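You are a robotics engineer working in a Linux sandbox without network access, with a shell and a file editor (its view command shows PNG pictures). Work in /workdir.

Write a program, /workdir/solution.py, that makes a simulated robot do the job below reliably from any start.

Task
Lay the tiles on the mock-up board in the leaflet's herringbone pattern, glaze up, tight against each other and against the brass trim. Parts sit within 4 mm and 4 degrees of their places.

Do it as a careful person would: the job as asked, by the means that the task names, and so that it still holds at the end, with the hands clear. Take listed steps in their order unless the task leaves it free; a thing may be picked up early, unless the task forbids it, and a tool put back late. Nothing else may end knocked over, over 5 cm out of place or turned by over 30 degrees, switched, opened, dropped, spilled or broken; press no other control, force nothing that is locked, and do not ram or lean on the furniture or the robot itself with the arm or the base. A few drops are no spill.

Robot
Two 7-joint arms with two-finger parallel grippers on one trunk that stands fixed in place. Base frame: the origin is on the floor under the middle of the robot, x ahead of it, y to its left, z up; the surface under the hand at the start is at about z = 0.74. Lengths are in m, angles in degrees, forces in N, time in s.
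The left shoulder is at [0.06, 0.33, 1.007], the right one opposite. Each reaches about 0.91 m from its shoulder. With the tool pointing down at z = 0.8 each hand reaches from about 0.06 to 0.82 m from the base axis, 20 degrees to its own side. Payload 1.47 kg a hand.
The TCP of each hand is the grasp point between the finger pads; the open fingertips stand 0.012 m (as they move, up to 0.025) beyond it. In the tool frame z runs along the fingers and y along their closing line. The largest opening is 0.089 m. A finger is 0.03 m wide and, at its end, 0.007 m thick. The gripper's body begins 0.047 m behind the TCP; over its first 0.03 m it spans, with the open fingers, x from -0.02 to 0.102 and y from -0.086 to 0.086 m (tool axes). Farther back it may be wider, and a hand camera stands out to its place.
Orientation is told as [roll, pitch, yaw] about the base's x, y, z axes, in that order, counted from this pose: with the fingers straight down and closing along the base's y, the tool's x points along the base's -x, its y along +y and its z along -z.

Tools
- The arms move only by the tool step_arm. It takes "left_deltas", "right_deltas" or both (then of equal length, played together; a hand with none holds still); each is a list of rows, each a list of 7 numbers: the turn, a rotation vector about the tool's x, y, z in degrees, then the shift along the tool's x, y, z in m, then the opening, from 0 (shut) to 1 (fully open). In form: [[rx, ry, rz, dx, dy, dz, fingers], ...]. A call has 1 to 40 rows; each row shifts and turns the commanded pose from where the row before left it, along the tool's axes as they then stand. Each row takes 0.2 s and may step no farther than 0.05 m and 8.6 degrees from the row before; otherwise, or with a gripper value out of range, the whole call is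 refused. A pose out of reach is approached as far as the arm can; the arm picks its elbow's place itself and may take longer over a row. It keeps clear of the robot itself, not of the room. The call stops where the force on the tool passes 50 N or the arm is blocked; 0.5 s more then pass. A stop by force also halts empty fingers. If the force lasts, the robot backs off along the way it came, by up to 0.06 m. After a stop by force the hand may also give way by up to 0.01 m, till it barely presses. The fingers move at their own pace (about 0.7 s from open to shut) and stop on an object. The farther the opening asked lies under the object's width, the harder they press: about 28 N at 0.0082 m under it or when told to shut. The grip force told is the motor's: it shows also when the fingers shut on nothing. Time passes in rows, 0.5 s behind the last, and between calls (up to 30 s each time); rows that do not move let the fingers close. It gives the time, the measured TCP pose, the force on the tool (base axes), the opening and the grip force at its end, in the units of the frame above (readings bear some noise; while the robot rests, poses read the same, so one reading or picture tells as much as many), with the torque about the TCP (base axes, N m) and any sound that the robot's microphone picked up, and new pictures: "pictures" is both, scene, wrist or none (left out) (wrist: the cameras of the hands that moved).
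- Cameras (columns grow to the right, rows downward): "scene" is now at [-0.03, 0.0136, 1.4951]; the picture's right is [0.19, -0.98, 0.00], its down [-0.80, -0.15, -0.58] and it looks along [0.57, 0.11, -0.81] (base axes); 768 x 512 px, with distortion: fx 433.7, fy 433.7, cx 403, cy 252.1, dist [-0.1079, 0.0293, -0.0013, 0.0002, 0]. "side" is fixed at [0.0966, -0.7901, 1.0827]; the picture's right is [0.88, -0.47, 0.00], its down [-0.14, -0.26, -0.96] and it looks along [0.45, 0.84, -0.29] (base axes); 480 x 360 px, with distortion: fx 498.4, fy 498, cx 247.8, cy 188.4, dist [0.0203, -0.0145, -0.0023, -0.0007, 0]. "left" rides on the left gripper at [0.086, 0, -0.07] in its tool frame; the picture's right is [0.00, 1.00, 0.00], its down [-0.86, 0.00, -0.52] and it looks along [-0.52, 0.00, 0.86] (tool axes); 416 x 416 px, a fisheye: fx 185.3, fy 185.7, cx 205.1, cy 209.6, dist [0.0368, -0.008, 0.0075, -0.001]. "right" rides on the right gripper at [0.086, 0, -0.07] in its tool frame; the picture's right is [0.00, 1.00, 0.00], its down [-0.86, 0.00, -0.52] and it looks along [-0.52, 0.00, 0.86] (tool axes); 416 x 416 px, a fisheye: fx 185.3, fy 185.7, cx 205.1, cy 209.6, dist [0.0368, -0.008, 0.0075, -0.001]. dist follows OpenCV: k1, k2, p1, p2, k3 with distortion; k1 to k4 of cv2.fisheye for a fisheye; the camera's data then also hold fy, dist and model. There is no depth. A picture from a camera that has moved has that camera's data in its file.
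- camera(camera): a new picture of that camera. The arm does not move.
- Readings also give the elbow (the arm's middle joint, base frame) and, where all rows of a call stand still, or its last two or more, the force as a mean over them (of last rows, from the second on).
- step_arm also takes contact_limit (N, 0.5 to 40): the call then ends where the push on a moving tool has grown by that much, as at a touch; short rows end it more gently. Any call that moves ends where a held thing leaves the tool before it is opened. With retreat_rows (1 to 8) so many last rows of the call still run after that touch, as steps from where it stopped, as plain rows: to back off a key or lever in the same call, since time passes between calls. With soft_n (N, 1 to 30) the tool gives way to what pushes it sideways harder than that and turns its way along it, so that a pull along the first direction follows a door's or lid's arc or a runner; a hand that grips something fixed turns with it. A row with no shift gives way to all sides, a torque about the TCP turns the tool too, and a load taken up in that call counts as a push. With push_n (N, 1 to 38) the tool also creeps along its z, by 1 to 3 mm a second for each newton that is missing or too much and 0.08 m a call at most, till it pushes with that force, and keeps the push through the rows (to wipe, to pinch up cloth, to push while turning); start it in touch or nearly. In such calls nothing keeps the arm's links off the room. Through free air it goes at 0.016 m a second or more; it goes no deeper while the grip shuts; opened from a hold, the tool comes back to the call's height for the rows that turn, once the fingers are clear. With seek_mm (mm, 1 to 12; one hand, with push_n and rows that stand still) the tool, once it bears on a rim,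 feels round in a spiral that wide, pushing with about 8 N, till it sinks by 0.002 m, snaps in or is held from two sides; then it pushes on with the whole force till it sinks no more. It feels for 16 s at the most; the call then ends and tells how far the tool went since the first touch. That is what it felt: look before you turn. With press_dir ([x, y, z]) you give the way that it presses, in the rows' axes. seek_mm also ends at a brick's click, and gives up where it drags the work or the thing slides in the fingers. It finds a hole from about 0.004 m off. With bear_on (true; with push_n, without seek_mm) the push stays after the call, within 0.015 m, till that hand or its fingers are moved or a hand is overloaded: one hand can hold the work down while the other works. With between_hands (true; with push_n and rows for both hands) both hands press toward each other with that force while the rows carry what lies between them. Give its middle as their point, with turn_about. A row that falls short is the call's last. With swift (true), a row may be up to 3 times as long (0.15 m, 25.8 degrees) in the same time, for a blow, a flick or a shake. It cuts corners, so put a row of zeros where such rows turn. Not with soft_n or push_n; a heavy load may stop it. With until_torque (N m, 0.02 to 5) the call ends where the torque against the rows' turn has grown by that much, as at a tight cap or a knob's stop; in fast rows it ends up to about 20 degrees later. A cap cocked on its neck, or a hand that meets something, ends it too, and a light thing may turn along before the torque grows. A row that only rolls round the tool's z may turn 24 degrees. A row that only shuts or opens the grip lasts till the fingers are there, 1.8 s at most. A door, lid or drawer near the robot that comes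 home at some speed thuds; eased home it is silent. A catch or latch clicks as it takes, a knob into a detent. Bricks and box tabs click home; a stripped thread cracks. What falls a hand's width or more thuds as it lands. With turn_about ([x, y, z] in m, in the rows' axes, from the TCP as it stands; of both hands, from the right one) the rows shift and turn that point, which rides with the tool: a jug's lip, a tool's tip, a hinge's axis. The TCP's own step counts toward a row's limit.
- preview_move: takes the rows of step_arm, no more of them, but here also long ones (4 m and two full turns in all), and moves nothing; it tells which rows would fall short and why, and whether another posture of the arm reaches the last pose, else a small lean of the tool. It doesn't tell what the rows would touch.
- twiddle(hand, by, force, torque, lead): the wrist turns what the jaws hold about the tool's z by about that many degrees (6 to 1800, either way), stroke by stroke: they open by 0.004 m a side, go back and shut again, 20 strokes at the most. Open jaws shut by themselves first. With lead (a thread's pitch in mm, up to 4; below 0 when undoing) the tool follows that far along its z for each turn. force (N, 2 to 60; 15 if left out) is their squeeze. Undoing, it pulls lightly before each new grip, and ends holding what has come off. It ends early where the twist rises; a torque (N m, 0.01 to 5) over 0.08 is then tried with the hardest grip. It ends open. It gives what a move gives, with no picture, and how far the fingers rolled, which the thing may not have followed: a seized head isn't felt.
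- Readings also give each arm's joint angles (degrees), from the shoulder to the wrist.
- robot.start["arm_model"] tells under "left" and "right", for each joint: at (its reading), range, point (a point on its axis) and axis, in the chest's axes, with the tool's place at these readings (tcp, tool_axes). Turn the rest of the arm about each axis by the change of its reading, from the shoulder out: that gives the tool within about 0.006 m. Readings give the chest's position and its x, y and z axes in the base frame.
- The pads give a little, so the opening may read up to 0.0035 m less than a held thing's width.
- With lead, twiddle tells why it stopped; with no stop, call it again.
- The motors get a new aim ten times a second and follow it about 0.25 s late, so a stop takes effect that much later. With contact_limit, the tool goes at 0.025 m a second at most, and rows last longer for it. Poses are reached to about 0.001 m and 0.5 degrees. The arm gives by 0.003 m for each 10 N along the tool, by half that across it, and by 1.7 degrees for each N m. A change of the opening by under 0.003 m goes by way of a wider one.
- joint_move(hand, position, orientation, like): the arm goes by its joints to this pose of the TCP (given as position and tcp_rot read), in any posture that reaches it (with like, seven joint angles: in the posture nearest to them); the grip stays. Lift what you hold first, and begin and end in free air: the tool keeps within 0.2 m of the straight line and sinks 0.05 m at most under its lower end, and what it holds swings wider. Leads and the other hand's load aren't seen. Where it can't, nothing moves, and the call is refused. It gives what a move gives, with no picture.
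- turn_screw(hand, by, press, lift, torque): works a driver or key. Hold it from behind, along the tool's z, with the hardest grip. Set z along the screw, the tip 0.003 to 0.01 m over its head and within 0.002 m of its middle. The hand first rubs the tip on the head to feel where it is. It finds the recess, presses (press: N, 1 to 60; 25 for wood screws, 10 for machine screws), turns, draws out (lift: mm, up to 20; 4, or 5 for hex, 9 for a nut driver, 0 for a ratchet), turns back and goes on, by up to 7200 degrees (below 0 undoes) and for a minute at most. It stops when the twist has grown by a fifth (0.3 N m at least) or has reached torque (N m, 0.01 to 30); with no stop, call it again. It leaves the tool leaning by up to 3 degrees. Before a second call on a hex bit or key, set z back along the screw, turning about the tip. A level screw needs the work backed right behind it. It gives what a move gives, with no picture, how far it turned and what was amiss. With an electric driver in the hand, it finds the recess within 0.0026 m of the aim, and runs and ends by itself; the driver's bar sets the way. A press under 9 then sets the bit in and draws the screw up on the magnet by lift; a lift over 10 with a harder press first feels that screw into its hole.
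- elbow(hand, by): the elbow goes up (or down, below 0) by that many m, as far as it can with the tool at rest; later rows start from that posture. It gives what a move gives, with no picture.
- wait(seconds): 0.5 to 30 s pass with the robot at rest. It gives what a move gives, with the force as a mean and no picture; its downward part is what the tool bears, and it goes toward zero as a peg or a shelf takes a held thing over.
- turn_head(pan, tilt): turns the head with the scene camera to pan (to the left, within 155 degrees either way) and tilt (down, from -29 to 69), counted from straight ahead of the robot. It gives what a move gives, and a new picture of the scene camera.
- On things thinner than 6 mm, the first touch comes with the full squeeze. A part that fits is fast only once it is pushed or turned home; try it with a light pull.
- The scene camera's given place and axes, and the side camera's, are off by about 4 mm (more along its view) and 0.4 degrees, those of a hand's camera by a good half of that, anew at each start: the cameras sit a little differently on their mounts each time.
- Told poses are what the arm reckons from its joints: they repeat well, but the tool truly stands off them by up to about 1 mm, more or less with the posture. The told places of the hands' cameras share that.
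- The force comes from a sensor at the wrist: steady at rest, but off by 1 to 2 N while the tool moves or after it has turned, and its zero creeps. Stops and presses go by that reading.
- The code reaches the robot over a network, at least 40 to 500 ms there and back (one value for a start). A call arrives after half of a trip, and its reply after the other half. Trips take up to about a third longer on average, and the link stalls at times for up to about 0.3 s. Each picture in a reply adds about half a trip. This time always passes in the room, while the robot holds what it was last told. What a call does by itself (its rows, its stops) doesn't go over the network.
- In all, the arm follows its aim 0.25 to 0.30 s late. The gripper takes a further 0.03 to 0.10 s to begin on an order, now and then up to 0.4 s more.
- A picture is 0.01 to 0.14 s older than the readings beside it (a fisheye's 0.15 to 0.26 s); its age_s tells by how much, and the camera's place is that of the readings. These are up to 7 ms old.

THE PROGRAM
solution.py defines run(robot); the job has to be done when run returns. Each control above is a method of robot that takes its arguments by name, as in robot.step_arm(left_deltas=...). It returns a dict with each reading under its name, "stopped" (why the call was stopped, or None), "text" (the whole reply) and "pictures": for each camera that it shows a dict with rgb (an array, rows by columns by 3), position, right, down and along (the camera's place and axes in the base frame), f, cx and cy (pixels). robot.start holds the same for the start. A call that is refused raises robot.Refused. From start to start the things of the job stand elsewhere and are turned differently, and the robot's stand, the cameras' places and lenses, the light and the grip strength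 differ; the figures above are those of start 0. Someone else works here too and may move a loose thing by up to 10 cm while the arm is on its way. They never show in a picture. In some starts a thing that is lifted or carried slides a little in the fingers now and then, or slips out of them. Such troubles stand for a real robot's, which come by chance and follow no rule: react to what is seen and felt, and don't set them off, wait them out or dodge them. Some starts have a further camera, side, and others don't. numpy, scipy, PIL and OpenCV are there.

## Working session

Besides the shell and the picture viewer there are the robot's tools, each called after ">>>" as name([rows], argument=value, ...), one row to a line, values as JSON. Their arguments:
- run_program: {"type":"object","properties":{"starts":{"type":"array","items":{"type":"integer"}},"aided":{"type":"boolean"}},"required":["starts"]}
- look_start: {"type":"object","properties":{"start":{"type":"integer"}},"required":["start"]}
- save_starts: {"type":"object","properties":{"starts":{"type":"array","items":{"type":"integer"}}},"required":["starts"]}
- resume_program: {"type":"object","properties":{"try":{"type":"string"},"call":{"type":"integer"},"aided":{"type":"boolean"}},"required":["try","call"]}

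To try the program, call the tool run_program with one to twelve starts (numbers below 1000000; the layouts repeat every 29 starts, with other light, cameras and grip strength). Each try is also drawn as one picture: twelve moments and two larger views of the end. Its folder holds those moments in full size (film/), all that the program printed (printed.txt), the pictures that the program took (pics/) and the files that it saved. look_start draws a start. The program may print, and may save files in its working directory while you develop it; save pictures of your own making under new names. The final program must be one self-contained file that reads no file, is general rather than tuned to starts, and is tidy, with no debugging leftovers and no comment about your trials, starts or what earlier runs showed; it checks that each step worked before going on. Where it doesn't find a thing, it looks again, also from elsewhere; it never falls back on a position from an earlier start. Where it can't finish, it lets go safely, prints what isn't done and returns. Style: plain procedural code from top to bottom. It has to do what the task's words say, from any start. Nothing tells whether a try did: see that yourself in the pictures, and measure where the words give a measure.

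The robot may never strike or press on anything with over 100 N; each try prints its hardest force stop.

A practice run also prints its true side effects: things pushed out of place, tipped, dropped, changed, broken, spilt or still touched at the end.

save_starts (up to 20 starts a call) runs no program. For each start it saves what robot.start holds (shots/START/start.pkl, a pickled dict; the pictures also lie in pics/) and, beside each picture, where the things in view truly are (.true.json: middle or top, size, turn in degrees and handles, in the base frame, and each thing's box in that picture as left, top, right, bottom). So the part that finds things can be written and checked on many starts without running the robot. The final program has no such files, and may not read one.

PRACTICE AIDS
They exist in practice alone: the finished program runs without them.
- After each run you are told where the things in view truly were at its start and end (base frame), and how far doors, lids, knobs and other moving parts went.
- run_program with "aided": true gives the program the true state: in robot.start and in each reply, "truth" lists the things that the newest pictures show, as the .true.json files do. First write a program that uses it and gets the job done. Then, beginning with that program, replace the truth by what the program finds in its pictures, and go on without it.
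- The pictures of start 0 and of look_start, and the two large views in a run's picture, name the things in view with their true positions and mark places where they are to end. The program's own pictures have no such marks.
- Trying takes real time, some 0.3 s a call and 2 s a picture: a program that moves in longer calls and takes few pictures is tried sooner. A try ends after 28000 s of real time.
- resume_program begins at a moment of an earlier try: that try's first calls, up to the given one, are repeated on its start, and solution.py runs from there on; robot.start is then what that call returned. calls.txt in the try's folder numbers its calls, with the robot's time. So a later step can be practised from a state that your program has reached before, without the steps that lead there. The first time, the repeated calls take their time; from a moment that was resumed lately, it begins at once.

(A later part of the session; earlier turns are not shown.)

View /workdir/pics/z.png

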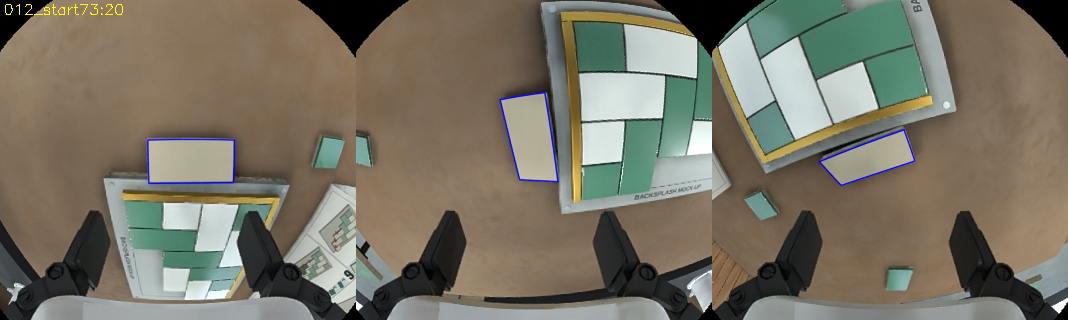

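```bash
cd /workdir && wc -l dev/p*.py && cat dev/p1_geometry.py dev/p2_vision.py
```

```text
  200 dev/p1_geometry.py
  366 dev/p2_vision.py
  178 dev/p3_motion.py
  223 dev/p4_plan.py
  334 dev/p5_job.py
   14 dev/probe.py
 1315 total
"""Lay the backsplash tiles on the mock-up board in the leaflet's herringbone pattern.

The head camera finds the board and the loose tiles, a hand camera measures each tile from close by.
A tile is gripped across its width, set down a finger's thickness short of its place and pushed home
from its two free sides. Poses are 4 x 4 matrices in the base frame. A tile's or the board's pose is
the middle of its top face; a tile's x runs along its length, the board's x and y point at the trims.
"""
from contextlib import suppress
from itertools import product
from types import SimpleNamespace

import cv2
import numpy as np
from numpy.linalg import inv, norm
from scipy.optimize import least_squares, linprog
from scipy.spatial.transform import Rotation

SIDE, THICKNESS, BEVEL, TIGHT_PITCH = 0.05, 0.01, 0.0014, 0.0497
BOARD_SIZE, BOARD_THICKNESS = (0.25, 0.35), 0.018
FIELD_SIZE, TRIM_WIDTH = (0.2, 0.3), 0.01
LEAFLET_SIZE, LEAFLET_SLOPE = (0.3, 0.42), 60
ROUGH_TABLE_HEIGHT = 0.74

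# The leaflet's steps 2 to 6, a line each: colour, row and column from the trim's corner, rows, columns.
PATTERN = [
    ("green", 0, 0, 1, 1), ("white", 0, 1, 1, 2), ("white", 1, 0, 1, 2),
    ("white", 2, 0, 1, 1), ("green", 3, 0, 1, 1), ("green", 2, 1, 2, 1),
    ("green", 1, 2, 2, 1), ("green", 0, 3, 2, 1), ("green", 0, 4, 1, 1),
    ("white", 0, 5, 1, 1), ("white", 1, 4, 1, 2), ("white", 2, 3, 1, 2),
    ("white", 3, 2, 1, 2), ("green", 3, 4, 1, 1), ("green", 2, 5, 2, 1),
]

HANDS = ("left", "right")
UPPER_ARM, FOREARM, WRIST_OFFSET, TOOL_LENGTH = 0.298, 0.351, 0.076, 0.247
STRETCH_RANGE, TWIST_LIMIT, LEAST_BEND = (0.17, 0.635), 150, 27
FULL_OPENING, FINGER_WIDTH, FINGER_THICKNESS = 0.0888, 0.03, 0.007
GRIP_OPENING, RELEASE_OPENING, DRAG_OPENING = 0.036, 0.056, 0.015
HOVER, CARRY_CLEARANCE = 0.065, 0.018
FINGER_ROOM, PUSH_HEIGHT, PUSH_BEYOND = 0.015, 0.003, 0.007
HEAD_TURNS = ((0, 0), (25, 0), (-25, 0), (0, -12), (0, 12))
SNUG, FAIR = (0.002, 2.5), (0.0035, 3.5)
MOST_STEPS = 60

CELL = 0.002
MAP_CORNER, MAP_SHAPE = np.array([0.1, -1.0]), (550, 1000)
UP = np.array([0.0, 0.0, 1.0])


class Setback(Exception):
    """A step did not work out; the job goes on from a fresh look at the table."""


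# ---------------------------------------------------------------- geometry

def unit(vector):
    return vector / norm(vector, axis=-1, keepdims=True)


def frame(position=(0, 0, 0), roll=0.0, pitch=0.0, yaw=0.0):
    pose = np.eye(4)
    pose[:3, :3] = Rotation.from_euler("xyz", [roll, pitch, yaw], degrees=True).as_matrix()
    pose[:3, 3] = position
    return pose


def shifted(pose, by):
    pose = pose.copy()
    pose[:3, 3] += by
    return pose


def levelled(pose, height):
    return frame([*pose[:2, 3], height], yaw=heading(pose))


def transform(pose, points):
    return np.asarray(points) @ pose[:3, :3].T + pose[:3, 3]


def heading(pose):
    return np.degrees(np.arctan2(pose[1, 0], pose[0, 0]))


def tilt(pose):
    return np.degrees(np.arccos(min(1.0, abs(pose[2, 2]))))


def apart(a, b):
    return norm(a[:2, 3] - b[:2, 3])


def angle_between(a, b):
    return np.degrees(np.arccos(np.clip((np.sum(a[:3, :3] * b[:3, :3]) - 1) / 2, -1, 1)))


def corners(size, margin=0.0):
    return np.array([[1, 1, 0], [-1, 1, 0], [-1, -1, 0], [1, -1, 0]]) * np.append(np.divide(size, 2) + margin, 0)


def lattice(size, spacing, margin=0.0):
    """Points that cover a rectangle about the origin, as rows by columns by 3."""
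    spans = [side + 2 * margin for side in size]
    x, y = np.meshgrid(*[np.linspace(-s / 2, s / 2, round(s / spacing) + 1) for s in spans], indexing="ij")
    return np.stack([x, y, np.zeros_like(x)], axis=-1)


def make_tile(colour, length, pose):
    name = f"{colour} {'half ' if length < 1.5 * SIDE else ''}tile"
    return SimpleNamespace(name=name, colour=colour, size=(length, SIDE), pose=pose,
                           face=(length - 2 * BEVEL, SIDE - 2 * BEVEL))


def moved(tile, pose):
    return make_tile(tile.colour, tile.size[0], pose)


def face_points(tile):
    return transform(tile.pose, lattice(tile.size, 0.005, -0.005))


def symmetries(tile):
    return range(0, 360, 90 if tile.size[0] == SIDE else 180)


def overlap(a, b):
    """The share of the smaller tile that the other one covers, seen from above."""
    if apart(a.pose, b.pose) > 3 * SIDE:
        return 0.0
    outlines = [np.float32(1000 * transform(t.pose, corners(t.size))[:, :2]) for t in (a, b)]
    return cv2.intersectConvexConvex(*outlines)[0] / (1e6 * SIDE * min(a.size[0], b.size[0]))


def lies_on(upper, lower):
    return upper.pose[2, 3] > lower.pose[2, 3] + 0.003 and overlap(upper, lower) > 0.005


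def on_table(job, tile):
    return tile.pose[2, 3] < job.table + THICKNESS + 0.003


def over_board(job, points, margin=0.0):
    return np.all(abs(transform(inv(job.board), points)[..., :2]) < np.divide(BOARD_SIZE, 2) + margin, axis=-1)


def setbacks_at(job, tile):
    return sum(other is not None and other.name == tile.name and apart(tile.pose, other.pose) < 0.02
               for other in job.setbacks)


def pattern_places(board):
    places = []
    for colour, row, column, rows, columns in PATTERN:
        middle = np.divide(FIELD_SIZE, 2) - TIGHT_PITCH * np.array([row + rows / 2, column + columns / 2])
        pose = board @ frame([*middle, THICKNESS], yaw=90 if columns > rows else 0)
        places.append(make_tile(colour, SIDE * rows * columns, pose))
    return places


def misfit(job, tile, place):
    """How far the tile has still to go along the board's axes, and by how many degrees it is askew."""
    period = symmetries(tile).step
    askew = (heading(inv(place.pose) @ tile.pose) + period / 2) % period - period / 2
    return (place.pose[:3, 3] - tile.pose[:3, 3]) @ job.board[:3, :3], abs(askew)


# ---------------------------------------------------------------- the map of the table

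def map_points(height):
    rows, columns = np.indices(MAP_SHAPE)
    return np.dstack([MAP_CORNER[0] + CELL * rows, MAP_CORNER[1] + CELL * columns, np.full(MAP_SHAPE, height)])


def look_up(grid, points):
    index = np.clip(np.rint((points[..., :2] - MAP_CORNER) / CELL).astype(int), 0, np.subtract(MAP_SHAPE, 1))
    return grid[index[..., 0], index[..., 1]]


def paint(grid, outline, value):
    cells = (outline[:, :2] - MAP_CORNER) / CELL
    return cv2.fillConvexPoly(grid, np.int32(np.rint(16 * cells[:, ::-1])), float(value), shift=4)


def height_map(job, tiles=()):
    """The height of the table, the board with its trims and laid tiles, the given tiles and the leaflet."""
    depth, width = FIELD_SIZE
    slabs = [(job.board, BOARD_SIZE),
             (job.board @ frame([(depth + TRIM_WIDTH) / 2, TRIM_WIDTH / 2, THICKNESS]), (TRIM_WIDTH, width + TRIM_WIDTH)),
             (job.board @ frame([0, (width + TRIM_WIDTH) / 2, THICKNESS]), (depth, TRIM_WIDTH))]
    slabs += [(tile.pose, tile.size) for tile in [*job.places[:job.laid], *tiles]]
    heights = np.full(MAP_SHAPE, job.table, np.float32)
    for pose, size in sorted(slabs, key=lambda slab: slab[0][2, 3]):
        paint(heights, transform(pose, corners(size, -CELL / 2)), pose[2, 3])
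    return np.maximum(heights, job.leaflet)


def surroundings(job, tile):
    """The height of all that lies under the tile or beside it."""
    return height_map(job, [other for other in job.loose if other is not tile and not lies_on(other, tile)])


# ---------------------------------------------------------------- pictures

def project(view, points, mount=None):
    """The pixels at which points of the base frame show; mount stands in for the camera's known offset."""
    lens, k = view.lens, view.lens["dist"]
    camera = view.told @ (view.mount if mount is None else mount)
    x, y, z = np.moveaxis((points - camera[:3, 3]) @ camera[:3, :3], -1, 0)
    if lens["model"] == "fisheye":
        radius = np.hypot(x, y) + 1e-12
        slant = np.arctan2(radius, z)
        scale = slant * np.polyval([k[3], k[2], k[1], k[0], 1], slant ** 2) / radius
        u, v = x * scale, y * scale
    else:
        z = np.maximum(z, 0.55 * np.hypot(x, y))
        x, y = x / z, y / z
        r2 = x * x + y * y
        scale = np.polyval([k[4], k[1], k[0], 1], r2)
        u = x * scale + 2 * k[2] * x * y + k[3] * (r2 + 2 * x * x)
        v = y * scale + 2 * k[3] * x * y + k[2] * (r2 + 2 * y * y)
    return np.stack([lens["f"] * u + lens["cx"], lens["fy"] * v + lens["cy"]], axis=-1)


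def sample(view, pixels):
    grid = np.float32(pixels).reshape(len(pixels), -1, 2)
    return cv2.remap(view.image, grid, None, cv2.INTER_LINEAR).reshape(*pixels.shape[:-1], 3)


def colours_at(view, points):
    return sample(view, project(view, points))


def tones(colours):
    """Lightness, redness and yellowness on a log scale, on which exposure and colour cast are mere offsets."""
    red, green, blue = np.moveaxis(np.log(np.maximum(colours, 0) + 8), -1, 0)
    return np.stack([(red + green + blue) / 3, red - green, green - blue], axis=-1)


def materials(view, colours):
    """What the colours are likely to be, judged against the table's colour in the same picture."""
    light, red, yellow = np.moveaxis(tones(colours) - view.table_tone, -1, 0)
    return SimpleNamespace(
        light=light,
        dark=colours.max(axis=-1) < 0.5 * np.exp(view.table_tone[0]),
        table=(abs(red) < 0.1) & (abs(yellow) < 0.12) & (abs(light) < 0.6),
        green=(red < -0.37) & (light > -0.9),
        pale=(red >= -0.37) & (red < -0.11) & (yellow < 0.1) & (light > 0.15),
        brass=(yellow > 0.25) & (light > -0.6))


def make_view(job, camera, picture):
    told = frame(picture["position"])
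    told[:3, :3] = np.column_stack([picture["right"], picture["down"], picture["along"]])
    image = cv2.GaussianBlur(np.float32(picture["rgb"]), (0, 0), 0.7)
    if camera in HANDS:
        image[round(picture["cy"] + 0.6 * picture["f"]):] = 0  # the gripper's own body
    view = SimpleNamespace(camera=camera, lens=picture, told=told, mount=job.mounts[camera], image=image)
    axis = unit(told[:3, 2] - 0.2 * UP)
    aim = told[:3, 3] + axis * (job.table - told[2, 3]) / axis[2]
    points = (aim + lattice((0.6, 0.7), 0.015)).reshape(-1, 3)
    colours = colours_at(view, points)
    shown = colours.max(axis=1) > 25
    bare = shown & look_up(job.bare, points)
    view.table_tone = np.median(tones(colours[bare if bare.sum() > 50 else shown]), axis=0)
    return view


def trace_rim(view, pose, size, span):
    """Where the picture shows a rectangle's rim, and how well all four sides lie on edges as it is, from 0 to 1.

    A tile's rim is the innermost edge within span pixels. The board's is a strong edge, along the trims the outermost.
    """
    is_board = size == BOARD_SIZE
    ends = corners(size)
    sides = [np.linspace(a, b, round(np.sqrt(norm(b - a)) * 60))[1:-1] for a, b in zip(ends, np.roll(ends, -1, 0))]
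    points, side = np.vstack(sides), np.repeat(range(4), [len(side) for side in sides])
    ahead = unit(np.roll(ends, -1, 0) - ends)[side]
    pixels = project(view, transform(pose, points))
    along = unit(project(view, transform(pose, points + 0.001 * ahead)) - pixels)
    outward = along[:, ::-1] * [-1, 1]
    offsets = np.arange(-span - 1, span + 1.1, 0.5)
    across = pixels[:, None] + offsets[:, None] * outward[:, None]
    profile = np.mean([sample(view, across + k * along[:, None]) for k in (-1, 0, 1)], axis=0)
    slope = norm(profile[:, 2:] - profile[:, :-2], axis=2)
    before, here, after = slope[:, :-2], slope[:, 1:-1], slope[:, 2:]
    least = np.maximum(7, (0.45 if is_board else 0.2) * here.max(axis=1, keepdims=True))
    peaks = (here >= before) & (here > after) & (here > least)
    trimmed = is_board & np.isin(side, (0, 3))
    first = range(len(points)), np.where(trimmed, -1 - peaks[:, ::-1].argmax(axis=1), peaks.argmax(axis=1))
    bend = np.maximum(2 * here[first] - before[first] - after[first], 1e-6)
    offset = offsets[2:-2][first[1]] + 0.25 * (after[first] - before[first]) / bend
    hidden = materials(view, profile[:, 0]).dark
    seen = peaks.any(axis=1) & ~hidden
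    marks = np.where(hidden, 0.5, np.max(peaks * np.exp(-(offsets[2:-2] / 1.8) ** 2), axis=1))
    by_side = np.bincount(side, marks) / np.bincount(side)
    return SimpleNamespace(points=points[seen], outward=outward[seen], agreement=(by_side.mean() + by_side.min()) / 2,
                           pixels=(pixels + offset[:, None] * outward)[seen])


def rim_errors(view, pose, rim, mount=None):
    return np.sum((project(view, transform(pose, rim.points), mount) - rim.pixels) * rim.outward, axis=1)


def nudge(values, free=range(6)):
    """A small change of pose from millimetres and degrees; free tells which of the six are given."""
    change = np.zeros(6)
    change[list(free)] = values
    return frame(change[:3] / 1000, *change[3:])


def fit_rectangle(views, pose, size, spans, free=(0, 1, 5)):
    """The pose that lays the rectangle on the pictures' edges, and how well these then agree."""
    def errors(x):
        return np.concatenate([0.03 * x, *(rim_errors(view, pose @ nudge(x, free), rim) for view, rim in rims)])

    for span in spans:
        rims = [(view, trace_rim(view, pose, size, span)) for view in views]
        fit = least_squares(errors, np.zeros(len(free)), loss="cauchy", f_scale=span / 3, max_nfev=12, ftol=1e-3)
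        pose = pose @ nudge(fit.x, free)
    return pose, np.median([trace_rim(view, pose, size, 3).agreement for view in views])


# ---------------------------------------------------------------- finding the board

def board_rim(view, board):
    pose = fit_rectangle([view], board, BOARD_SIZE, (5, 3), range(6))[0]
    return trace_rim(view, pose, BOARD_SIZE, 2)


def spot_board(job, view):
    """The pose of the pale board with brass along two edges, or None."""
    cell = 2 * CELL
    x, y, _ = np.moveaxis(lattice(BOARD_SIZE, cell, 0.019), -1, 0)
    inside = np.float32((abs(x) < BOARD_SIZE[0] / 2) & (abs(y) < BOARD_SIZE[1] / 2))
    beyond = np.maximum(x - FIELD_SIZE[0] / 2, y - FIELD_SIZE[1] / 2)
    trims = np.float32((beyond > -0.004) & (beyond < 0.02)) * inside
    face = inside / inside.sum() - 0.5 * (1 - inside) / (1 - inside).sum()
    area = lattice((1.0, 1.4), cell)
    best, board = 0.7, None
    for yaw in range(-44, 45, 2):
        points = transform(frame([0.6, 0, job.table + BOARD_THICKNESS], yaw=yaw), area)
        seen = materials(view, colours_at(view, points))
        brass = cv2.matchTemplate(np.float32(seen.brass), trims / trims.sum(), cv2.TM_CCORR)
        score = (brass + cv2.matchTemplate(np.float32(seen.pale | seen.brass), face, cv2.TM_CCORR)) * (brass > 0.1)
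        row, column = np.unravel_index(score.argmax(), score.shape)
        if score[row, column] > best:
            best = score[row, column]
            board = frame(points[row + face.shape[0] // 2, column + face.shape[1] // 2], yaw=yaw)
    if board is None:
        return None
    board = fit_rectangle([view], board, BOARD_SIZE, (6, 4))[0]
    return board if board_rim(view, board).agreement > 0.5 else None


def calibrate(job, sightings, free):
    """Fit the board's pose and the cameras' offsets on their mounts to all sightings of the board's rim.

    Each sighting may also be off by about a millimetre on its own, as the arm's told poses are.
    """
    cameras = sorted({view.camera for view, _ in sightings})
    spread = np.concatenate([np.multiply([4, 4, 6, 0.4, 0.4, 0.4], 0.6 if c in HANDS else 1) for c in cameras])
    rims = [(view, board_rim(view, board)) for view, board in sightings]
    ends = np.cumsum([len(spread), 3 * len(rims), len(free)])

    def unpack(x):
        offsets, slips, change = np.split(x, ends[:2])
        mounts = dict(zip(cameras, map(nudge, offsets.reshape(-1, 6))))
        return job.board @ nudge(change, free), mounts, slips.reshape(-1, 3), offsets / spread

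    def errors(x):
        board, mounts, slips, offsets = unpack(x)
        seen = [rim_errors(view, shifted(board, slip / 1000), rim, mounts[view.camera])
                for (view, rim), slip in zip(rims, slips)]
        return np.concatenate([*seen, *slips, offsets])

    job.board, mounts, _, _ = unpack(least_squares(errors, np.zeros(ends[-1]), loss="soft_l1").x)
    job.mounts.update(mounts)
    job.table = job.board[2, 3] - BOARD_THICKNESS
    job.places = pattern_places(job.board)


def chart_table(job, view):
    """Note where the table is bare, what the leaflet behind the board hides, and the wedge that it fills."""
    points = map_points(job.table)
    job.bare = cv2.medianBlur(np.uint8(materials(view, colours_at(view, points)).table), 5) > 0
    card = frame(pitch=-LEAFLET_SLOPE) @ frame([LEAFLET_SIZE[0] / 2, 0, 0])
    probes = lattice(LEAFLET_SIZE, 0.02, 0.01)[:8].reshape(-1, 3)
    beyond = np.max(abs(probes[:, :2]) - np.divide(LEAFLET_SIZE, 2), axis=1)
    probes, outside = probes[beyond > -0.02], beyond[beyond > -0.02] > 0
    feet = transform(job.board, lattice((0.3, 0.6), 0.01) + [0.27, 0, -BOARD_THICKNESS]).reshape(-1, 1, 3)
    best, foot = 0.6, None
    for yaw in heading(job.board) + np.arange(-24, 25, 3):
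        seen = materials(view, colours_at(view, feet + transform(frame(yaw=yaw) @ card, probes)))
        score = seen.table[:, outside].mean(axis=1) + (0.5 * seen.pale - seen.table)[:, ~outside].mean(axis=1)
        if score.max() > best:
            best, foot = score.max(), frame(feet[score.argmax(), 0], yaw=yaw)
    if foot is not None:
        outline = along_sight(view, transform(foot @ card, corners(LEAFLET_SIZE)), job.table)
        job.hidden = paint(np.zeros(MAP_SHAPE, np.uint8), outline, 1) > 0
        depth, aside, _ = np.moveaxis(transform(inv(foot), points), -1, 0)
        within = (depth > -0.015) & (abs(aside) < LEAFLET_SIZE[1] / 2 + 0.02)
        job.leaflet = np.float32(within * (job.table + np.minimum(0.04 + 2 * depth, 0.3)))


# ---------------------------------------------------------------- finding tiles

def along_sight(view, points, height):
    """The points at that height which show in the same pixels as the given ones."""
    eye = (view.told @ view.mount)[:3, 3]
    return eye + (points - eye) * ((height - eye[2]) / (points[..., 2:] - eye[2]))


def glazes(job, view, points):
    """The colours at the points, and for each glaze whether it shows there."""
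    colours = colours_at(view, points)
    seen = materials(view, colours)
    spots = transform(job.board, lattice(BOARD_SIZE, 0.01, -0.006))
    board = materials(view, colours_at(view, spots))
    bare = board.pale & (look_up(height_map(job), spots) < job.board[2, 3] + 0.003)
    board_light = np.median(board.light[bare]) if bare.sum() > 20 else 0.5
    brighter = min(board_light + 0.13, np.log(250) - view.table_tone[0])
    before_board = over_board(job, along_sight(view, points, job.board[2, 3]), 0.004)
    white = seen.pale & (seen.light > np.where(before_board, brighter, 0.35))
    return colours, {"green": seen.green, "white": white}


def shows(job, view, tile):
    """Whether the picture has the tile's glaze where its pose puts it. Glare may whiten much of a green one."""
    colours, glaze = glazes(job, view, face_points(tile))
    green, white = glaze["green"].mean(), glaze["white"].mean()
    if materials(view, colours).table.mean() > 0.3:
        return False
    return green > 0.12 if tile.colour == "green" else white > 0.3 and green < 0.05


def is_gone(job, view, tile):
    """Whether the picture has bare table or board where the tile was."""
    colours, glaze = glazes(job, view, face_points(tile))
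    seen = materials(view, colours)
    return np.mean(seen.table | (seen.pale & ~glaze["white"])) > 0.4


def match_outlines(plane, colours, glaze, least):
    """Scores and tiles whose outline and glaze fit a square picture from above the plane's origin."""
    count = len(colours)
    middle = (count - 1) / 2
    found = []
    for yaw in range(0, 90, 5):
        turn = cv2.getRotationMatrix2D((middle, middle), -yaw, 1)
        image = cv2.warpAffine(colours, turn, (count, count))
        masks = {colour: cv2.warpAffine(np.float32(mask), turn, (count, count)) for colour, mask in glaze.items()}
        steps = [norm(np.roll(image, 1, axis) - np.roll(image, -1, axis), axis=2) for axis in (0, 1)]
        edges = [np.clip((step - 6) / 18, 0, 1) for step in steps]
        for size in ((SIDE, SIDE), (2 * SIDE, SIDE), (SIDE, 2 * SIDE)):
            rows, columns = (int(side / CELL / 2) for side in size)
            ends, flanks = cv2.blur(edges[0], (2 * columns - 3, 1)), cv2.blur(edges[1], (1, 2 * rows - 3))
            rim = sum(np.roll(ends, s * rows, 0) + np.roll(flanks, s * columns, 1) for s in (1, -1)) / 4
            for colour, mask in masks.items():
                score = rim * cv2.blur(mask, (2 * columns - 1, 2 * rows - 1)) ** 2
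                for cell in np.argwhere((score > least) & (score == cv2.dilate(score, np.ones((13, 13))))):
                    pose = plane @ frame(yaw=yaw) @ frame([*(cell - middle) * CELL, 0], yaw=90 * (columns > rows))
                    found.append((score[tuple(cell)], make_tile(colour, max(size), pose)))
    return found


def spot_tiles(job, view, middle, width):
    """Scores and loose tiles that a picture from afar may show in a square about the middle, likeliest first."""
    plane = frame([*middle[:2], job.table + THICKNESS])
    points = transform(plane, lattice((width, width), CELL))
    colours, glaze = glazes(job, view, points)
    table = cv2.blur(np.float32(materials(view, colours).table), (61, 61)) > 0.25
    laid_height = job.board[2, 3] + THICKNESS
    raised = along_sight(view, points, laid_height)
    workplace = (table | over_board(job, raised)) & ~look_up(job.hidden, points)
    glaze = {colour: np.float32(mask & workplace) for colour, mask in glaze.items()}
    for place in job.places[:job.laid]:
        within = np.all(abs(transform(inv(place.pose), raised)[..., :2]) < np.divide(place.size, 2) + 0.004, axis=-1)
        glaze[place.colour][within] *= 0.5
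    matches = match_outlines(plane, colours, glaze, 0.27)
    for _, tile in matches:
        higher = along_sight(view, tile.pose[:3, 3], laid_height)
        if over_board(job, higher):
            tile.pose[:3, 3] = higher
    return sorted(matches, key=lambda match: 0.2 * setbacks_at(job, match[1]) - match[0] - 3 * match[1].size[0])


def take_stock(job, view, middle, width):
    """Bring the list of loose tiles up to date with a picture from afar, with no more of a kind than are to be laid."""
    known, fresh = [tile for tile in job.loose if not is_gone(job, view, tile)], []
    for score, tile in spot_tiles(job, view, middle, width):
        same = [other for other in known if other.colour == tile.colour and overlap(tile, other) > 0.3]
        rest = [other for other in known if not any(other is old for old in same)]
        better = all(score > 0.45 and on_table(job, other) and tile.size >= other.size for other in same)
        have = sum(other.name == tile.name and setbacks_at(job, other) < 2 for other in rest + fresh)
        need = sum(place.name == tile.name for place in job.places[job.laid:])
        if better and have < need and all(overlap(tile, other) <= 0.3 for other in fresh):
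            known = rest
            fresh.append(moved(tile, fit_rectangle([view], tile.pose, tile.face, (2,))[0]))
    job.loose = known + fresh


def resting_pose(heights, tile, inset):
    """The lowest pose that the tile can take on what lies under it, leaving out that much of its rim."""
    level = levelled(tile.pose, 0)
    underside = transform(tile.pose, lattice(tile.size, 0.003, -inset).reshape(-1, 3) - THICKNESS * UP)
    ground = look_up(heights, underside)
    height, slope = float(ground.max()), (0, 0)
    if np.ptp(ground) > 0.002:
        terms = np.column_stack([np.ones(len(ground)), transform(inv(level), underside)[:, :2]])
        height, *slope = linprog([1, 0, 0], -terms, -ground, bounds=[(None, None), (-1, 1), (-1, 1)]).x
    pitch, roll = np.degrees(np.arctan(slope))
    return level @ frame(height * UP, roll, -pitch) @ frame(THICKNESS * UP)


def hovering(tile, rest):
    """How high each of the tile's corners is over where it would be in the resting pose."""
    return (transform(tile.pose, corners(tile.size)) - transform(rest, corners(tile.size)))[:, 2]


def confirm_tile(job, view, expected):
    """The tile as one picture from close by shows it, if it lies flat and much as expected; else None."""
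    pose, agreement = fit_rectangle([view], expected.pose, expected.face, (7, 4, 3))
    tile = moved(expected, pose)
    at_rest = max(abs(hovering(tile, resting_pose(surroundings(job, expected), tile, 0.005)))) < 0.001
    return tile if agreement > 0.62 and at_rest and tilt(pose) < 1 and shows(job, view, tile) else None


def support(job, views, tile):
    """How well most of the pictures bear the tile out, each of them allowed to be a little off."""
    return np.median([fit_rectangle([view], tile.pose, tile.face, (3,))[1] * shows(job, view, tile) for view in views])


def guess_poses(job, view, expected, radius):
    """Rough poses, flat at one height or another, in which the picture may show the tile within the radius."""
    guesses = []
    for level in (1, 2, 3, 4):
        plane = frame([*expected.pose[:2, 3], job.table + 0.0095 * level])
        colours, glaze = glazes(job, view, transform(plane, lattice((0.14, 0.14), CELL, radius)))
        mask = np.maximum(glaze[expected.colour], 0.75 * materials(view, colours).pale)
        distinct = []
        matches = match_outlines(plane, colours, {expected.colour: mask}, 0.35)
        for _, tile in sorted(matches, key=lambda match: 3 * apart(match[1].pose, expected.pose) - match[0]):
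            if (len(distinct) < 5 and tile.name == expected.name and apart(tile.pose, expected.pose) < radius
                    and all(overlap(tile, other) < 0.8 for other in distinct) and shows(job, view, tile)):
                distinct.append(tile)
        guesses += distinct
    return guesses


def measure_tile(job, views, expected):
    """The loose tile nearest the expected one in pictures from several sides, lying flat or propped up; or None."""
    heights = surroundings(job, expected)
    best, found = -np.inf, None
    for guess in [expected, *(guess for view in views for guess in guess_poses(job, view, expected, 0.11))]:
        tile = moved(guess, fit_rectangle(views, guess.pose, guess.face, (10, 7, 4, 3), range(6))[0])
        rests = [resting_pose(heights, tile, inset) for inset in (0.005, 0.001)]
        fitting = [rest for rest in rests if max(abs(hovering(tile, rest))) < 0.0062]
        if fitting:
            tile = moved(tile, fit_rectangle(views, fitting[0], tile.face, (4, 3))[0])
        elif hovering(tile, rests[0]).mean() < 0:
            continue
        agreement = support(job, views, tile) - 0.15 * (not fitting)
        merit = agreement - 1.5 * apart(tile.pose, expected.pose)
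        if agreement > 0.52 and merit > best:
            best, found = merit, tile
    return found
```

```bash
cd /workdir && cat dev/p3_motion.py dev/p4_plan.py
```

```text
# ---------------------------------------------------------------- moving the arms

def fingertip(opening):
    """How far the fingertips stand beyond the TCP; their linkage swings them forward as they shut."""
    return np.interp(opening, [0, 0.031, 0.049, 0.062, 0.076, 0.089], [0.0244, 0.0249, 0.0229, 0.0207, 0.0169, 0.0122])


def gripper_points(opening, closed_to):
    """Points round the gripper in its own frame, over all that the fingers sweep as they close."""
    tip, outer = fingertip(closed_to), opening / 2 + FINGER_THICKNESS + 0.002
    across = np.linspace(-0.5, 0.5, 7) * FINGER_WIDTH
    half = np.array([
        *product(across, np.linspace(closed_to / 2 + 0.002, outer, 4), (tip, tip - 0.008)),
        *product(across, (outer + 0.007,), (tip - 0.016, tip - 0.035)),
        *product((-0.01, 0.01), (0.056 + 0.4 * opening,), (-0.035, -0.06)),
        *product((-0.03, 0.03), (0, 0.053), (-0.043,)),
        *product((-0.06, 0.07, 0.112), (0.02,), (-0.06, -0.1)),
        *product((-0.045, 0.045), (0, 0.053), (-0.09, -0.145, -0.2))])
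    return np.vstack([half, half * [1, -1, 1]])


def is_clear(heights, pose, points):
    points = transform(pose, points)
    return bool(np.all(points[..., 2] > look_up(heights, points)))


def wrist(job, hand, pose):
    """For a tool pose, with the elbow up: the wrist's distance from the shoulder, its twist and its bend."""
    x, y, z = (pose[:3, 3] - TOOL_LENGTH * pose[:3, 2] - job.shoulder[hand]) @ pose[:3, :3]
    across = np.hypot(x, y) - WRIST_OFFSET
    stretch = np.hypot(across, z)
    forearm = np.arccos(min(1, (FOREARM ** 2 + stretch ** 2 - UPPER_ARM ** 2) / (2 * FOREARM * stretch)))
    return SimpleNamespace(stretch=stretch, twist=np.degrees(np.arctan2(y, x)),
                           bend=np.degrees(np.arctan2(across, z) - forearm))


def in_reach(job, hand, pose):
    arm = wrist(job, hand, pose)
    return STRETCH_RANGE[0] < arm.stretch < STRETCH_RANGE[1] and abs(arm.twist) < TWIST_LIMIT and arm.bend > LEAST_BEND


def tool_pose(job, hand, position, along, twist):
    """The pose with the fingers along a direction and the last joint turned by twist."""
    z = unit(along)
    y = unit(np.cross(z, position - job.shoulder[hand]))
    pose = frame(position)
    pose[:3, :3] = np.column_stack([np.cross(y, z), y, z])
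    return pose @ frame(yaw=-twist)


def way(job, hand, start, goal, step):
    """Poses, one for each row, along a straight line that turns the last joint the way round that it can go."""
    ends = [np.array([*pose[:3, 3], *pose[:3, 2], wrist(job, hand, pose).twist]) for pose in (start, goal)]
    count = 1 + int(max(norm(goal[:3, 3] - start[:3, 3]) / step, abs(ends[1][6] - ends[0][6]) / 16))
    while True:
        poses = [tool_pose(job, hand, row[:3], row[3:6], row[6]) for row in np.linspace(*ends, count + 1)]
        if max(angle_between(a, b) for a, b in zip(poses, poses[1:])) < 8.4:
            return poses[1:]
        count += 1


def way_round(job, hand, start, goal, step):
    """The straight way if that keeps the gripper off the leaflet, else one that swings in toward the robot."""
    sweep = gripper_points(FULL_OPENING, FULL_OPENING)
    ways = []
    for limit in max(start[0, 3], goal[0, 3]) - np.arange(0, 0.25, 0.04):
        inner = [shifted(pose, [limit - pose[0, 3], 0, 0]) for pose in (start, goal) if pose[0, 3] > limit]
        poses = [pose for a, b in zip([start, *inner], [*inner, goal]) for pose in way(job, hand, a, b, step)]
        ways.append((sum(not is_clear(job.leaflet, pose, sweep) for pose in poses), poses))
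        if ways[-1][0] == 0:
            break
    return min(ways, key=lambda entry: entry[0])[1]


def measured_pose(job, hand):
    return frame(job.reply[f"{hand}_position"], *job.reply[f"{hand}_tcp_rot"]) @ frame(pitch=180)


def holds_tile(job, hand):
    return abs(job.reply[f"{hand}_gripper_width"] - SIDE) < 0.005 and job.reply[f"{hand}_finger_force"] > 4


def play(job, hand, poses, **options):
    """Run the hand through the poses, a row each. Tells whether it got through without a stop."""
    for first in range(0, len(poses), 40):
        part = [job.aim[hand], *poses[first:first + 40]]
        steps = [inv(a) @ b for a, b in zip(part, part[1:])]
        rows = [[*Rotation.from_matrix(step[:3, :3]).as_rotvec(degrees=True), *step[:3, 3],
                 job.opening[hand] / FULL_OPENING] for step in steps]
        job.reply = job.robot.step_arm(**{f"{hand}_deltas": np.array(rows).tolist()}, **options)
        job.aim[hand] = part[-1]
        if job.reply["stopped"]:
            return False
    return True


def travel(job, hand, *goals, step=0.048, look=False):
    """Move through free air by way of the goals; with look, give the hand camera's view at rest at the end."""
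    for _ in range(3):
        poses = []
        for start, goal in zip([job.aim[hand], *goals], goals):
            poses += way_round(job, hand, start, goal, step) + [goal]
        through = play(job, hand, poses, pictures="wrist") if look else play(job, hand, poses[:-1])
        now = measured_pose(job, hand)
        if through and norm(now[:3, 3] - goals[-1][:3, 3]) < 0.003 and angle_between(now, goals[-1]) < 1.5:
            return make_view(job, hand, job.reply["pictures"][hand]) if look else None
        job.aim[hand] = measured_pose(job, hand)
        if not through:
            raise Setback(job.reply["stopped"])
        goals = goals[-1:]
    raise Setback(f"the {hand} hand falls short of its goal")


def feel(job, hand, direction, distance, beyond, limit=5.0):
    """Move till a touch, slowly about the distance where it is expected, and at most so far beyond.

    Gives how far the hand went and whether it touched.
    """
    start = job.aim[hand]
    slow_from = max(0.0, distance - 0.003)
    stride = 0.004 if direction[2] < -0.5 else 0.0025
    marks = [*np.arange(slow_from, 1e-4, -stride)[::-1],
             *np.linspace(slow_from, distance + beyond, 2 + int((distance + beyond - slow_from) / 0.0013))[1:]]
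    touched = not play(job, hand, [shifted(start, mark * direction) for mark in marks], contact_limit=limit)
    went = (measured_pose(job, hand)[:3, 3] - start[:3, 3]) @ direction
    if touched:
        job.aim[hand] = shifted(start, went * direction)
    return went, touched


def set_fingers(job, hand, opening):
    job.opening[hand] = opening
    if not play(job, hand, [job.aim[hand]]):
        job.aim[hand] = measured_pose(job, hand)


def raised(job, pose, clearance=HOVER):
    """The pose itself, or the one straight above it that has the fingertips that high over the laid tiles."""
    floor = job.board[2, 3] + THICKNESS + fingertip(0) + clearance
    return shifted(pose, max(0.0, floor - pose[2, 3]) * UP)


def parking_pose(job, hand):
    shoulder = job.shoulder[hand]
    return frame(shoulder + [0.08, 0.41 * np.sign(shoulder[1]), 0.05], roll=180)


def settle_arm(job, hand):
    """Put the arm into its parking posture: out to the side, the elbow up and no joint near its end."""
    pose = parking_pose(job, hand)
    try:
        job.reply = job.robot.joint_move(hand=hand, position=pose[:3, 3].tolist(), orientation=[0, 0, 180],
                                         like=[-79, -12, 0, 115, 0, 77, -79])
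    except job.robot.Refused:
        travel(job, hand, pose)
        return
    job.aim[hand] = measured_pose(job, hand) if job.reply["stopped"] else pose


def park(job):
    """Take the working hand out of the head camera's sight and the other hand's way."""
    hand = job.working
    if hand is None:
        return
    with suppress(Setback):  # an arm that falls short on the straight way still gets there by its joints
        if raised(job, job.aim[hand], 0.03)[2, 3] > job.aim[hand][2, 3]:
            travel(job, hand, raised(job, job.aim[hand]), step=0.02)
        travel(job, hand, parking_pose(job, hand))
    settle_arm(job, hand)
    job.working = None


def employ(job, hand):
    if job.working != hand:
        park(job)
        job.working = hand


# ---------------------------------------------------------------- choosing how to handle a tile

def rests_free(heights, tile, room):
    """Whether the tile would lie flat where its pose puts it, with that much room all round."""
    ground = tile.pose[2, 3] - THICKNESS
    under = look_up(heights, transform(tile.pose, corners(tile.size, -0.008)))
    around = look_up(heights, transform(tile.pose, lattice(tile.size, 0.005, room)))
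    return under.min() > ground - 0.003 and around.max() < ground + 0.003


def effort(job, hand, pose):
    """A cost for bringing that hand into that pose."""
    arm = wrist(job, hand, pose)
    return (abs(arm.twist - wrist(job, hand, job.aim[hand]).twist) / 120 + max(0, abs(arm.twist) - 120) / 30
            + max(0, arm.stretch - 0.62) / 0.01 + 3 * (job.working not in (None, hand)))


def grip_options(job, tile, heights):
    """The ways to grip the tile across its width, cheapest first. A hold is the tool's pose in the tile's frame."""
    depths = (0.008,) if tilt(tile.pose) < 1 else (0.007, 0.0055, 0.004)
    sweeps = {opening: gripper_points(opening, SIDE) for opening in (0.07, 0.062, 0.056)}
    grips = []
    for turn, lean in product(symmetries(tile), (0, 10, -10, 20, 30, 40)):
        rise = FINGER_WIDTH / 2 * abs(np.sin(np.radians(lean)))
        touching = frame([0, 0, rise], pitch=-lean, yaw=turn) @ frame([0, 0, fingertip(SIDE)], roll=180)
        for hand in HANDS:
            for depth, opening in product(depths, sweeps):
                hold = shifted(touching, -depth * UP)
                pose = tile.pose @ hold
                if in_reach(job, hand, pose) and is_clear(heights, pose, sweeps[opening]):
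                    cost = effort(job, hand, pose) + abs(lean) / 10 + 200 * (0.07 - opening) + 1000 * (0.008 - depth)
                    grips.append(SimpleNamespace(hand=hand, hold=hold, opening=opening, cost=cost))
                    break
    return sorted(grips, key=lambda grip: grip.cost)


def plan_carry(job, tile, heights, grips, spots):
    """The cheapest of the grips that also sets the tile down on one of the spots (cost, pose), or None."""
    sweep = gripper_points(RELEASE_OPENING, SIDE)
    turns = [frame(yaw=turn) for turn in symmetries(tile)]
    best = None
    for grip, (extra, spot), turn in product(grips, spots, turns):
        pick, put = tile.pose @ grip.hold, spot @ turn @ grip.hold
        if in_reach(job, grip.hand, put):
            cost = grip.cost + extra + effort(job, grip.hand, put) + 3 * apart(pick, put)
            if (best is None or cost < best.cost) and is_clear(heights, put, sweep):
                best = SimpleNamespace(action=carry, hand=grip.hand, pose=pick, opening=grip.opening,
                                       hold=grip.hold, spot=spot @ turn, cost=cost)
    return best


def spots_before(job, place, heights):
    """Where to set a tile down to push it into its place: a finger's room away, or more if the arm needs it."""
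    spots = []
    for ahead, aside in product(range(4), repeat=2):
        pose = shifted(place.pose, -job.board[:3, :2] @ (FINGER_ROOM * np.array([1 + ahead, 1 + aside])))
        if ahead + aside < 4 and rests_free(heights, moved(place, pose), 0.008):
            spots.append((1.3 * (ahead + aside), pose))
    return spots


def plan_set_aside(job, tile, heights, grips, place):
    """A carry to a bare spot of the table, from which one of the hands gets the tile to the place, if given."""
    room = CELL * cv2.distanceTransform(np.uint8(job.bare & (heights < job.table + 0.003)), cv2.DIST_L2, 3)
    points = (lattice((0.42, 1.32), 0.03) + [0.51, 0, job.table + THICKNESS]).reshape(-1, 3)
    points = points[look_up(room, points) > tile.size[0] / 2 + 0.025]
    if place is None and on_table(job, tile):
        points = points[(norm(points - tile.pose[:3, 3], axis=1) > 0.15) & (points[:, 0] < 0.6)]
    goal = job.board if place is None else place.pose
    detour = norm(points - tile.pose[:3, 3], axis=1) + norm(points - goal[:3, 3], axis=1)
    onward = [] if place is None else spots_before(job, place, heights)
    plans = []
    for point in points[np.argsort(detour)]:
        for yaw in (0, 90):
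            there = moved(tile, frame(point, yaw=yaw))
            plan = plan_carry(job, tile, heights, grips[:4], [(8, there.pose)])
            if plan is None:
                continue
            upright = [grip for grip in grip_options(job, there, heights)
                       if tilt(grip.hold) < 25 and wrist(job, grip.hand, there.pose @ grip.hold).stretch < 0.61]
            sequel = plan_carry(job, there, heights, upright, onward or [(0, there.pose)])
            if sequel is not None:
                plan.cost += sequel.cost
                plans.append(plan)
        if len(plans) >= 12:
            break
    return min(plans, key=lambda plan: plan.cost, default=None)


def pressing_options(job, tile, heights):
    """Hands and poses in which the nearly shut fingers, leaning outward, just touch the tile's top; best first."""
    sweep = gripper_points(DRAG_OPENING, DRAG_OPENING)
    ends = (0,) if tile.size[0] == SIDE else (0, SIDE / 2, -SIDE / 2)
    options = []
    for hand, end, inset in product(HANDS, ends, (0, 0.01, 0.018)):
        outward = tile.pose[:3, 3] - job.shoulder[hand]
        point = transform(tile.pose, [end, 0, 0] - inset * unit(outward @ tile.pose[:3, :3] * [1, 1, 0]))
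        for lean, swing, turn in product((15, 30, 45, 55), (0, 20, -20, 40, -40), (0, 90, -90)):
            pose = (frame(point, pitch=-lean, yaw=np.degrees(np.arctan2(outward[1], outward[0])) + swing)
                    @ frame([FINGER_WIDTH / 2, 0, fingertip(DRAG_OPENING)], roll=180, yaw=turn))
            if in_reach(job, hand, pose) and is_clear(heights, pose, sweep):
                cost = lean / 30 + 100 * inset + 200 * abs(end) + abs(swing) / 15 + abs(turn) / 20
                options.append((cost + 3 * (job.working not in (None, hand)), hand, pose))
    return [option[1:] for option in sorted(options, key=lambda option: option[0])]


def plan_drag(job, tile, heights):
    """A way to draw a tile by its top to where it can be gripped, if it is too far, hemmed in or propped up."""
    presses = pressing_options(job, tile, heights)
    if not presses:
        return None
    lowest = transform(tile.pose, corners(tile.size))[:, 2].min() - THICKNESS
    footprint = transform(tile.pose, lattice(tile.size, 0.005, -0.001))
    ground = max(job.table, look_up(heights, footprint).min(), lowest)
    sweep = gripper_points(DRAG_OPENING, DRAG_OPENING)
    shifts = []
    for bearing in range(0, 360, 20):
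        direction = frame(yaw=heading(tile.pose) + bearing)[:3, 0]
        blocked = np.sum(look_up(heights, footprint) > ground + 0.005)
        for distance in np.arange(0.01, 0.22, 0.01):
            under = look_up(heights, footprint + distance * direction)
            if np.sum(under > ground + 0.005) > blocked:
                break
            blocked = np.sum(under > ground + 0.005)
            shifts.append((distance, direction, under.max()))
    for distance, direction, level in sorted(shifts, key=lambda shift: shift[0]):
        short, there = (moved(tile, levelled(shifted(tile.pose, d * direction), level + THICKNESS))
                        for d in (distance - 0.015, distance))
        near = min(norm((short.pose[:3, 3] - job.shoulder[hand])[:2]) for hand in HANDS) < 0.8
        if not (near and distance > 0.025 and rests_free(heights, there, 0.008) and grip_options(job, short, heights)
                and grip_options(job, there, heights)):
            continue
        for hand, pose in presses:
            stations = [shifted(pose, share * distance * direction) for share in (0.33, 0.67, 1)]
            if all(in_reach(job, hand, station) and is_clear(heights, station, sweep) for station in stations):
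                return SimpleNamespace(action=drag, hand=hand, pose=pose, opening=DRAG_OPENING,
                                       shift=distance * direction, spot=there.pose, cost=30 + 10 * distance)
    return None


def plan_push(job, tile, place, axis):
    """A way to push the tile home along one of the board's axes with the flat of the shut fingers, or None."""
    heights = surroundings(job, tile)
    direction = job.board[:3, axis]
    rear = (corners(tile.size) @ tile.pose[:3, :3].T @ direction).max() + 0.005
    half = (corners(place.size) @ place.pose[:3, :3].T @ direction).max()
    distance = misfit(job, tile, place)[0][axis] + rear - half
    start = levelled(shifted(tile.pose, -rear * direction), job.board[2, 3] + PUSH_HEIGHT)[:3, 3]
    sweep = gripper_points(0, 0)
    plans = []
    for sideways, ahead, turn in product((0, 10, -10, 20, -20, 30, -30), (0, 10, 20), (90, -90)):
        slope = np.radians(abs(sideways))
        bearing = min(FINGER_WIDTH, (THICKNESS - PUSH_HEIGHT) / max(np.sin(slope), 1e-6))
        offset = [0, np.sign(sideways) * (FINGER_WIDTH - bearing) / 2 * np.cos(slope),
                  FINGER_WIDTH / 2 * np.sin(slope) + max(0, 2 * FINGER_THICKNESS * np.sin(np.radians(ahead)) - 0.0015)]
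        pose = (frame(start, yaw=heading(job.board) + 90 * axis) @ frame(offset, roll=sideways) @ frame(pitch=-ahead)
                @ frame([-FINGER_THICKNESS, 0, fingertip(0)], roll=180, yaw=turn))
        for hand in HANDS:
            ends = pose, shifted(pose, max(0, distance - 0.005) * direction)
            if all(in_reach(job, hand, shifted(end, 0.01 * direction)) and is_clear(heights, end, sweep) for end in ends):
                cost = effort(job, hand, ends[1]) + (sideways / 15) ** 2 + (ahead / 9) ** 2
                plans.append(SimpleNamespace(hand=hand, pose=pose, direction=direction, distance=distance, cost=cost))
    return min(plans, key=lambda plan: plan.cost, default=None)


def lies_before(job, tile, place):
    """Whether the tile lies on the board such that two pushes bring it into the place."""
    if place is None or tile.name != place.name or tilt(tile.pose) > 1:
        return False
    gap, askew = misfit(job, tile, place)
    return -0.004 < min(gap[:2]) < 0.04 and max(gap[:2]) < 0.075 and abs(gap[2]) < 0.003 and askew < 15


def sits_in(job, tile, place, tolerance):
    gap, askew = misfit(job, tile, place)
    return lies_before(job, tile, place) and max(gap[:2]) < tolerance[0] and askew < tolerance[1]


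def plan_for(job, tile, place):
    """The next thing to do with a tile that is to go to the place, or out of the way; None if there is no way."""
    if any(lies_on(other, tile) for other in workable(job)):
        return None
    heights = surroundings(job, tile)
    grips = grip_options(job, tile, heights)
    if grips and setbacks_at(job, tile) > 1:
        plan = plan_drag(job, tile, heights)
        if plan is not None:
            return plan
    plan = None
    if grips and place is not None:
        plan = plan_carry(job, tile, heights, grips, spots_before(job, place, heights))
    if grips and plan is None:
        plan = plan_set_aside(job, tile, heights, grips, place)
    return plan or plan_drag(job, tile, heights)


def workable(job):
    """The loose tiles, but for those that have come to nothing time and again."""
    return [tile for tile in job.loose if setbacks_at(job, tile) < 4]


def strays(job):
    """The loose tiles that lie on the board or lean on it."""
    return [tile for tile in workable(job) if not on_table(job, tile) and over_board(job, tile.pose[:3, 3], SIDE)]


def choose(job, place):
    """Which tile to handle next and where it is bound: one that is in the way, else one for the place; or None."""
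    wanted = [tile for tile in workable(job) if place is not None and tile.name == place.name]
    astray = strays(job)
    for tile in wanted:
        alone = len(astray) == 1 and astray[0] is tile
        if sits_in(job, tile, place, FAIR) or (alone and (lies_before(job, tile, place) or plan_for(job, tile, place))):
            return tile, place
    crowding = [tile for tile in workable(job) if any(0 < apart(tile.pose, other.pose) < 0.16 for other in wanted + astray)]
    for tiles, goal in ((astray, None), (wanted, place), (crowding, None)):
        plans = [(plan_for(job, tile, goal), tile) for tile in tiles]
        costs = [(plan.cost + 8 * setbacks_at(job, tile), tile) for plan, tile in plans if plan is not None]
        if costs:
            return min(costs, key=lambda entry: entry[0])[1], goal
    return None
```

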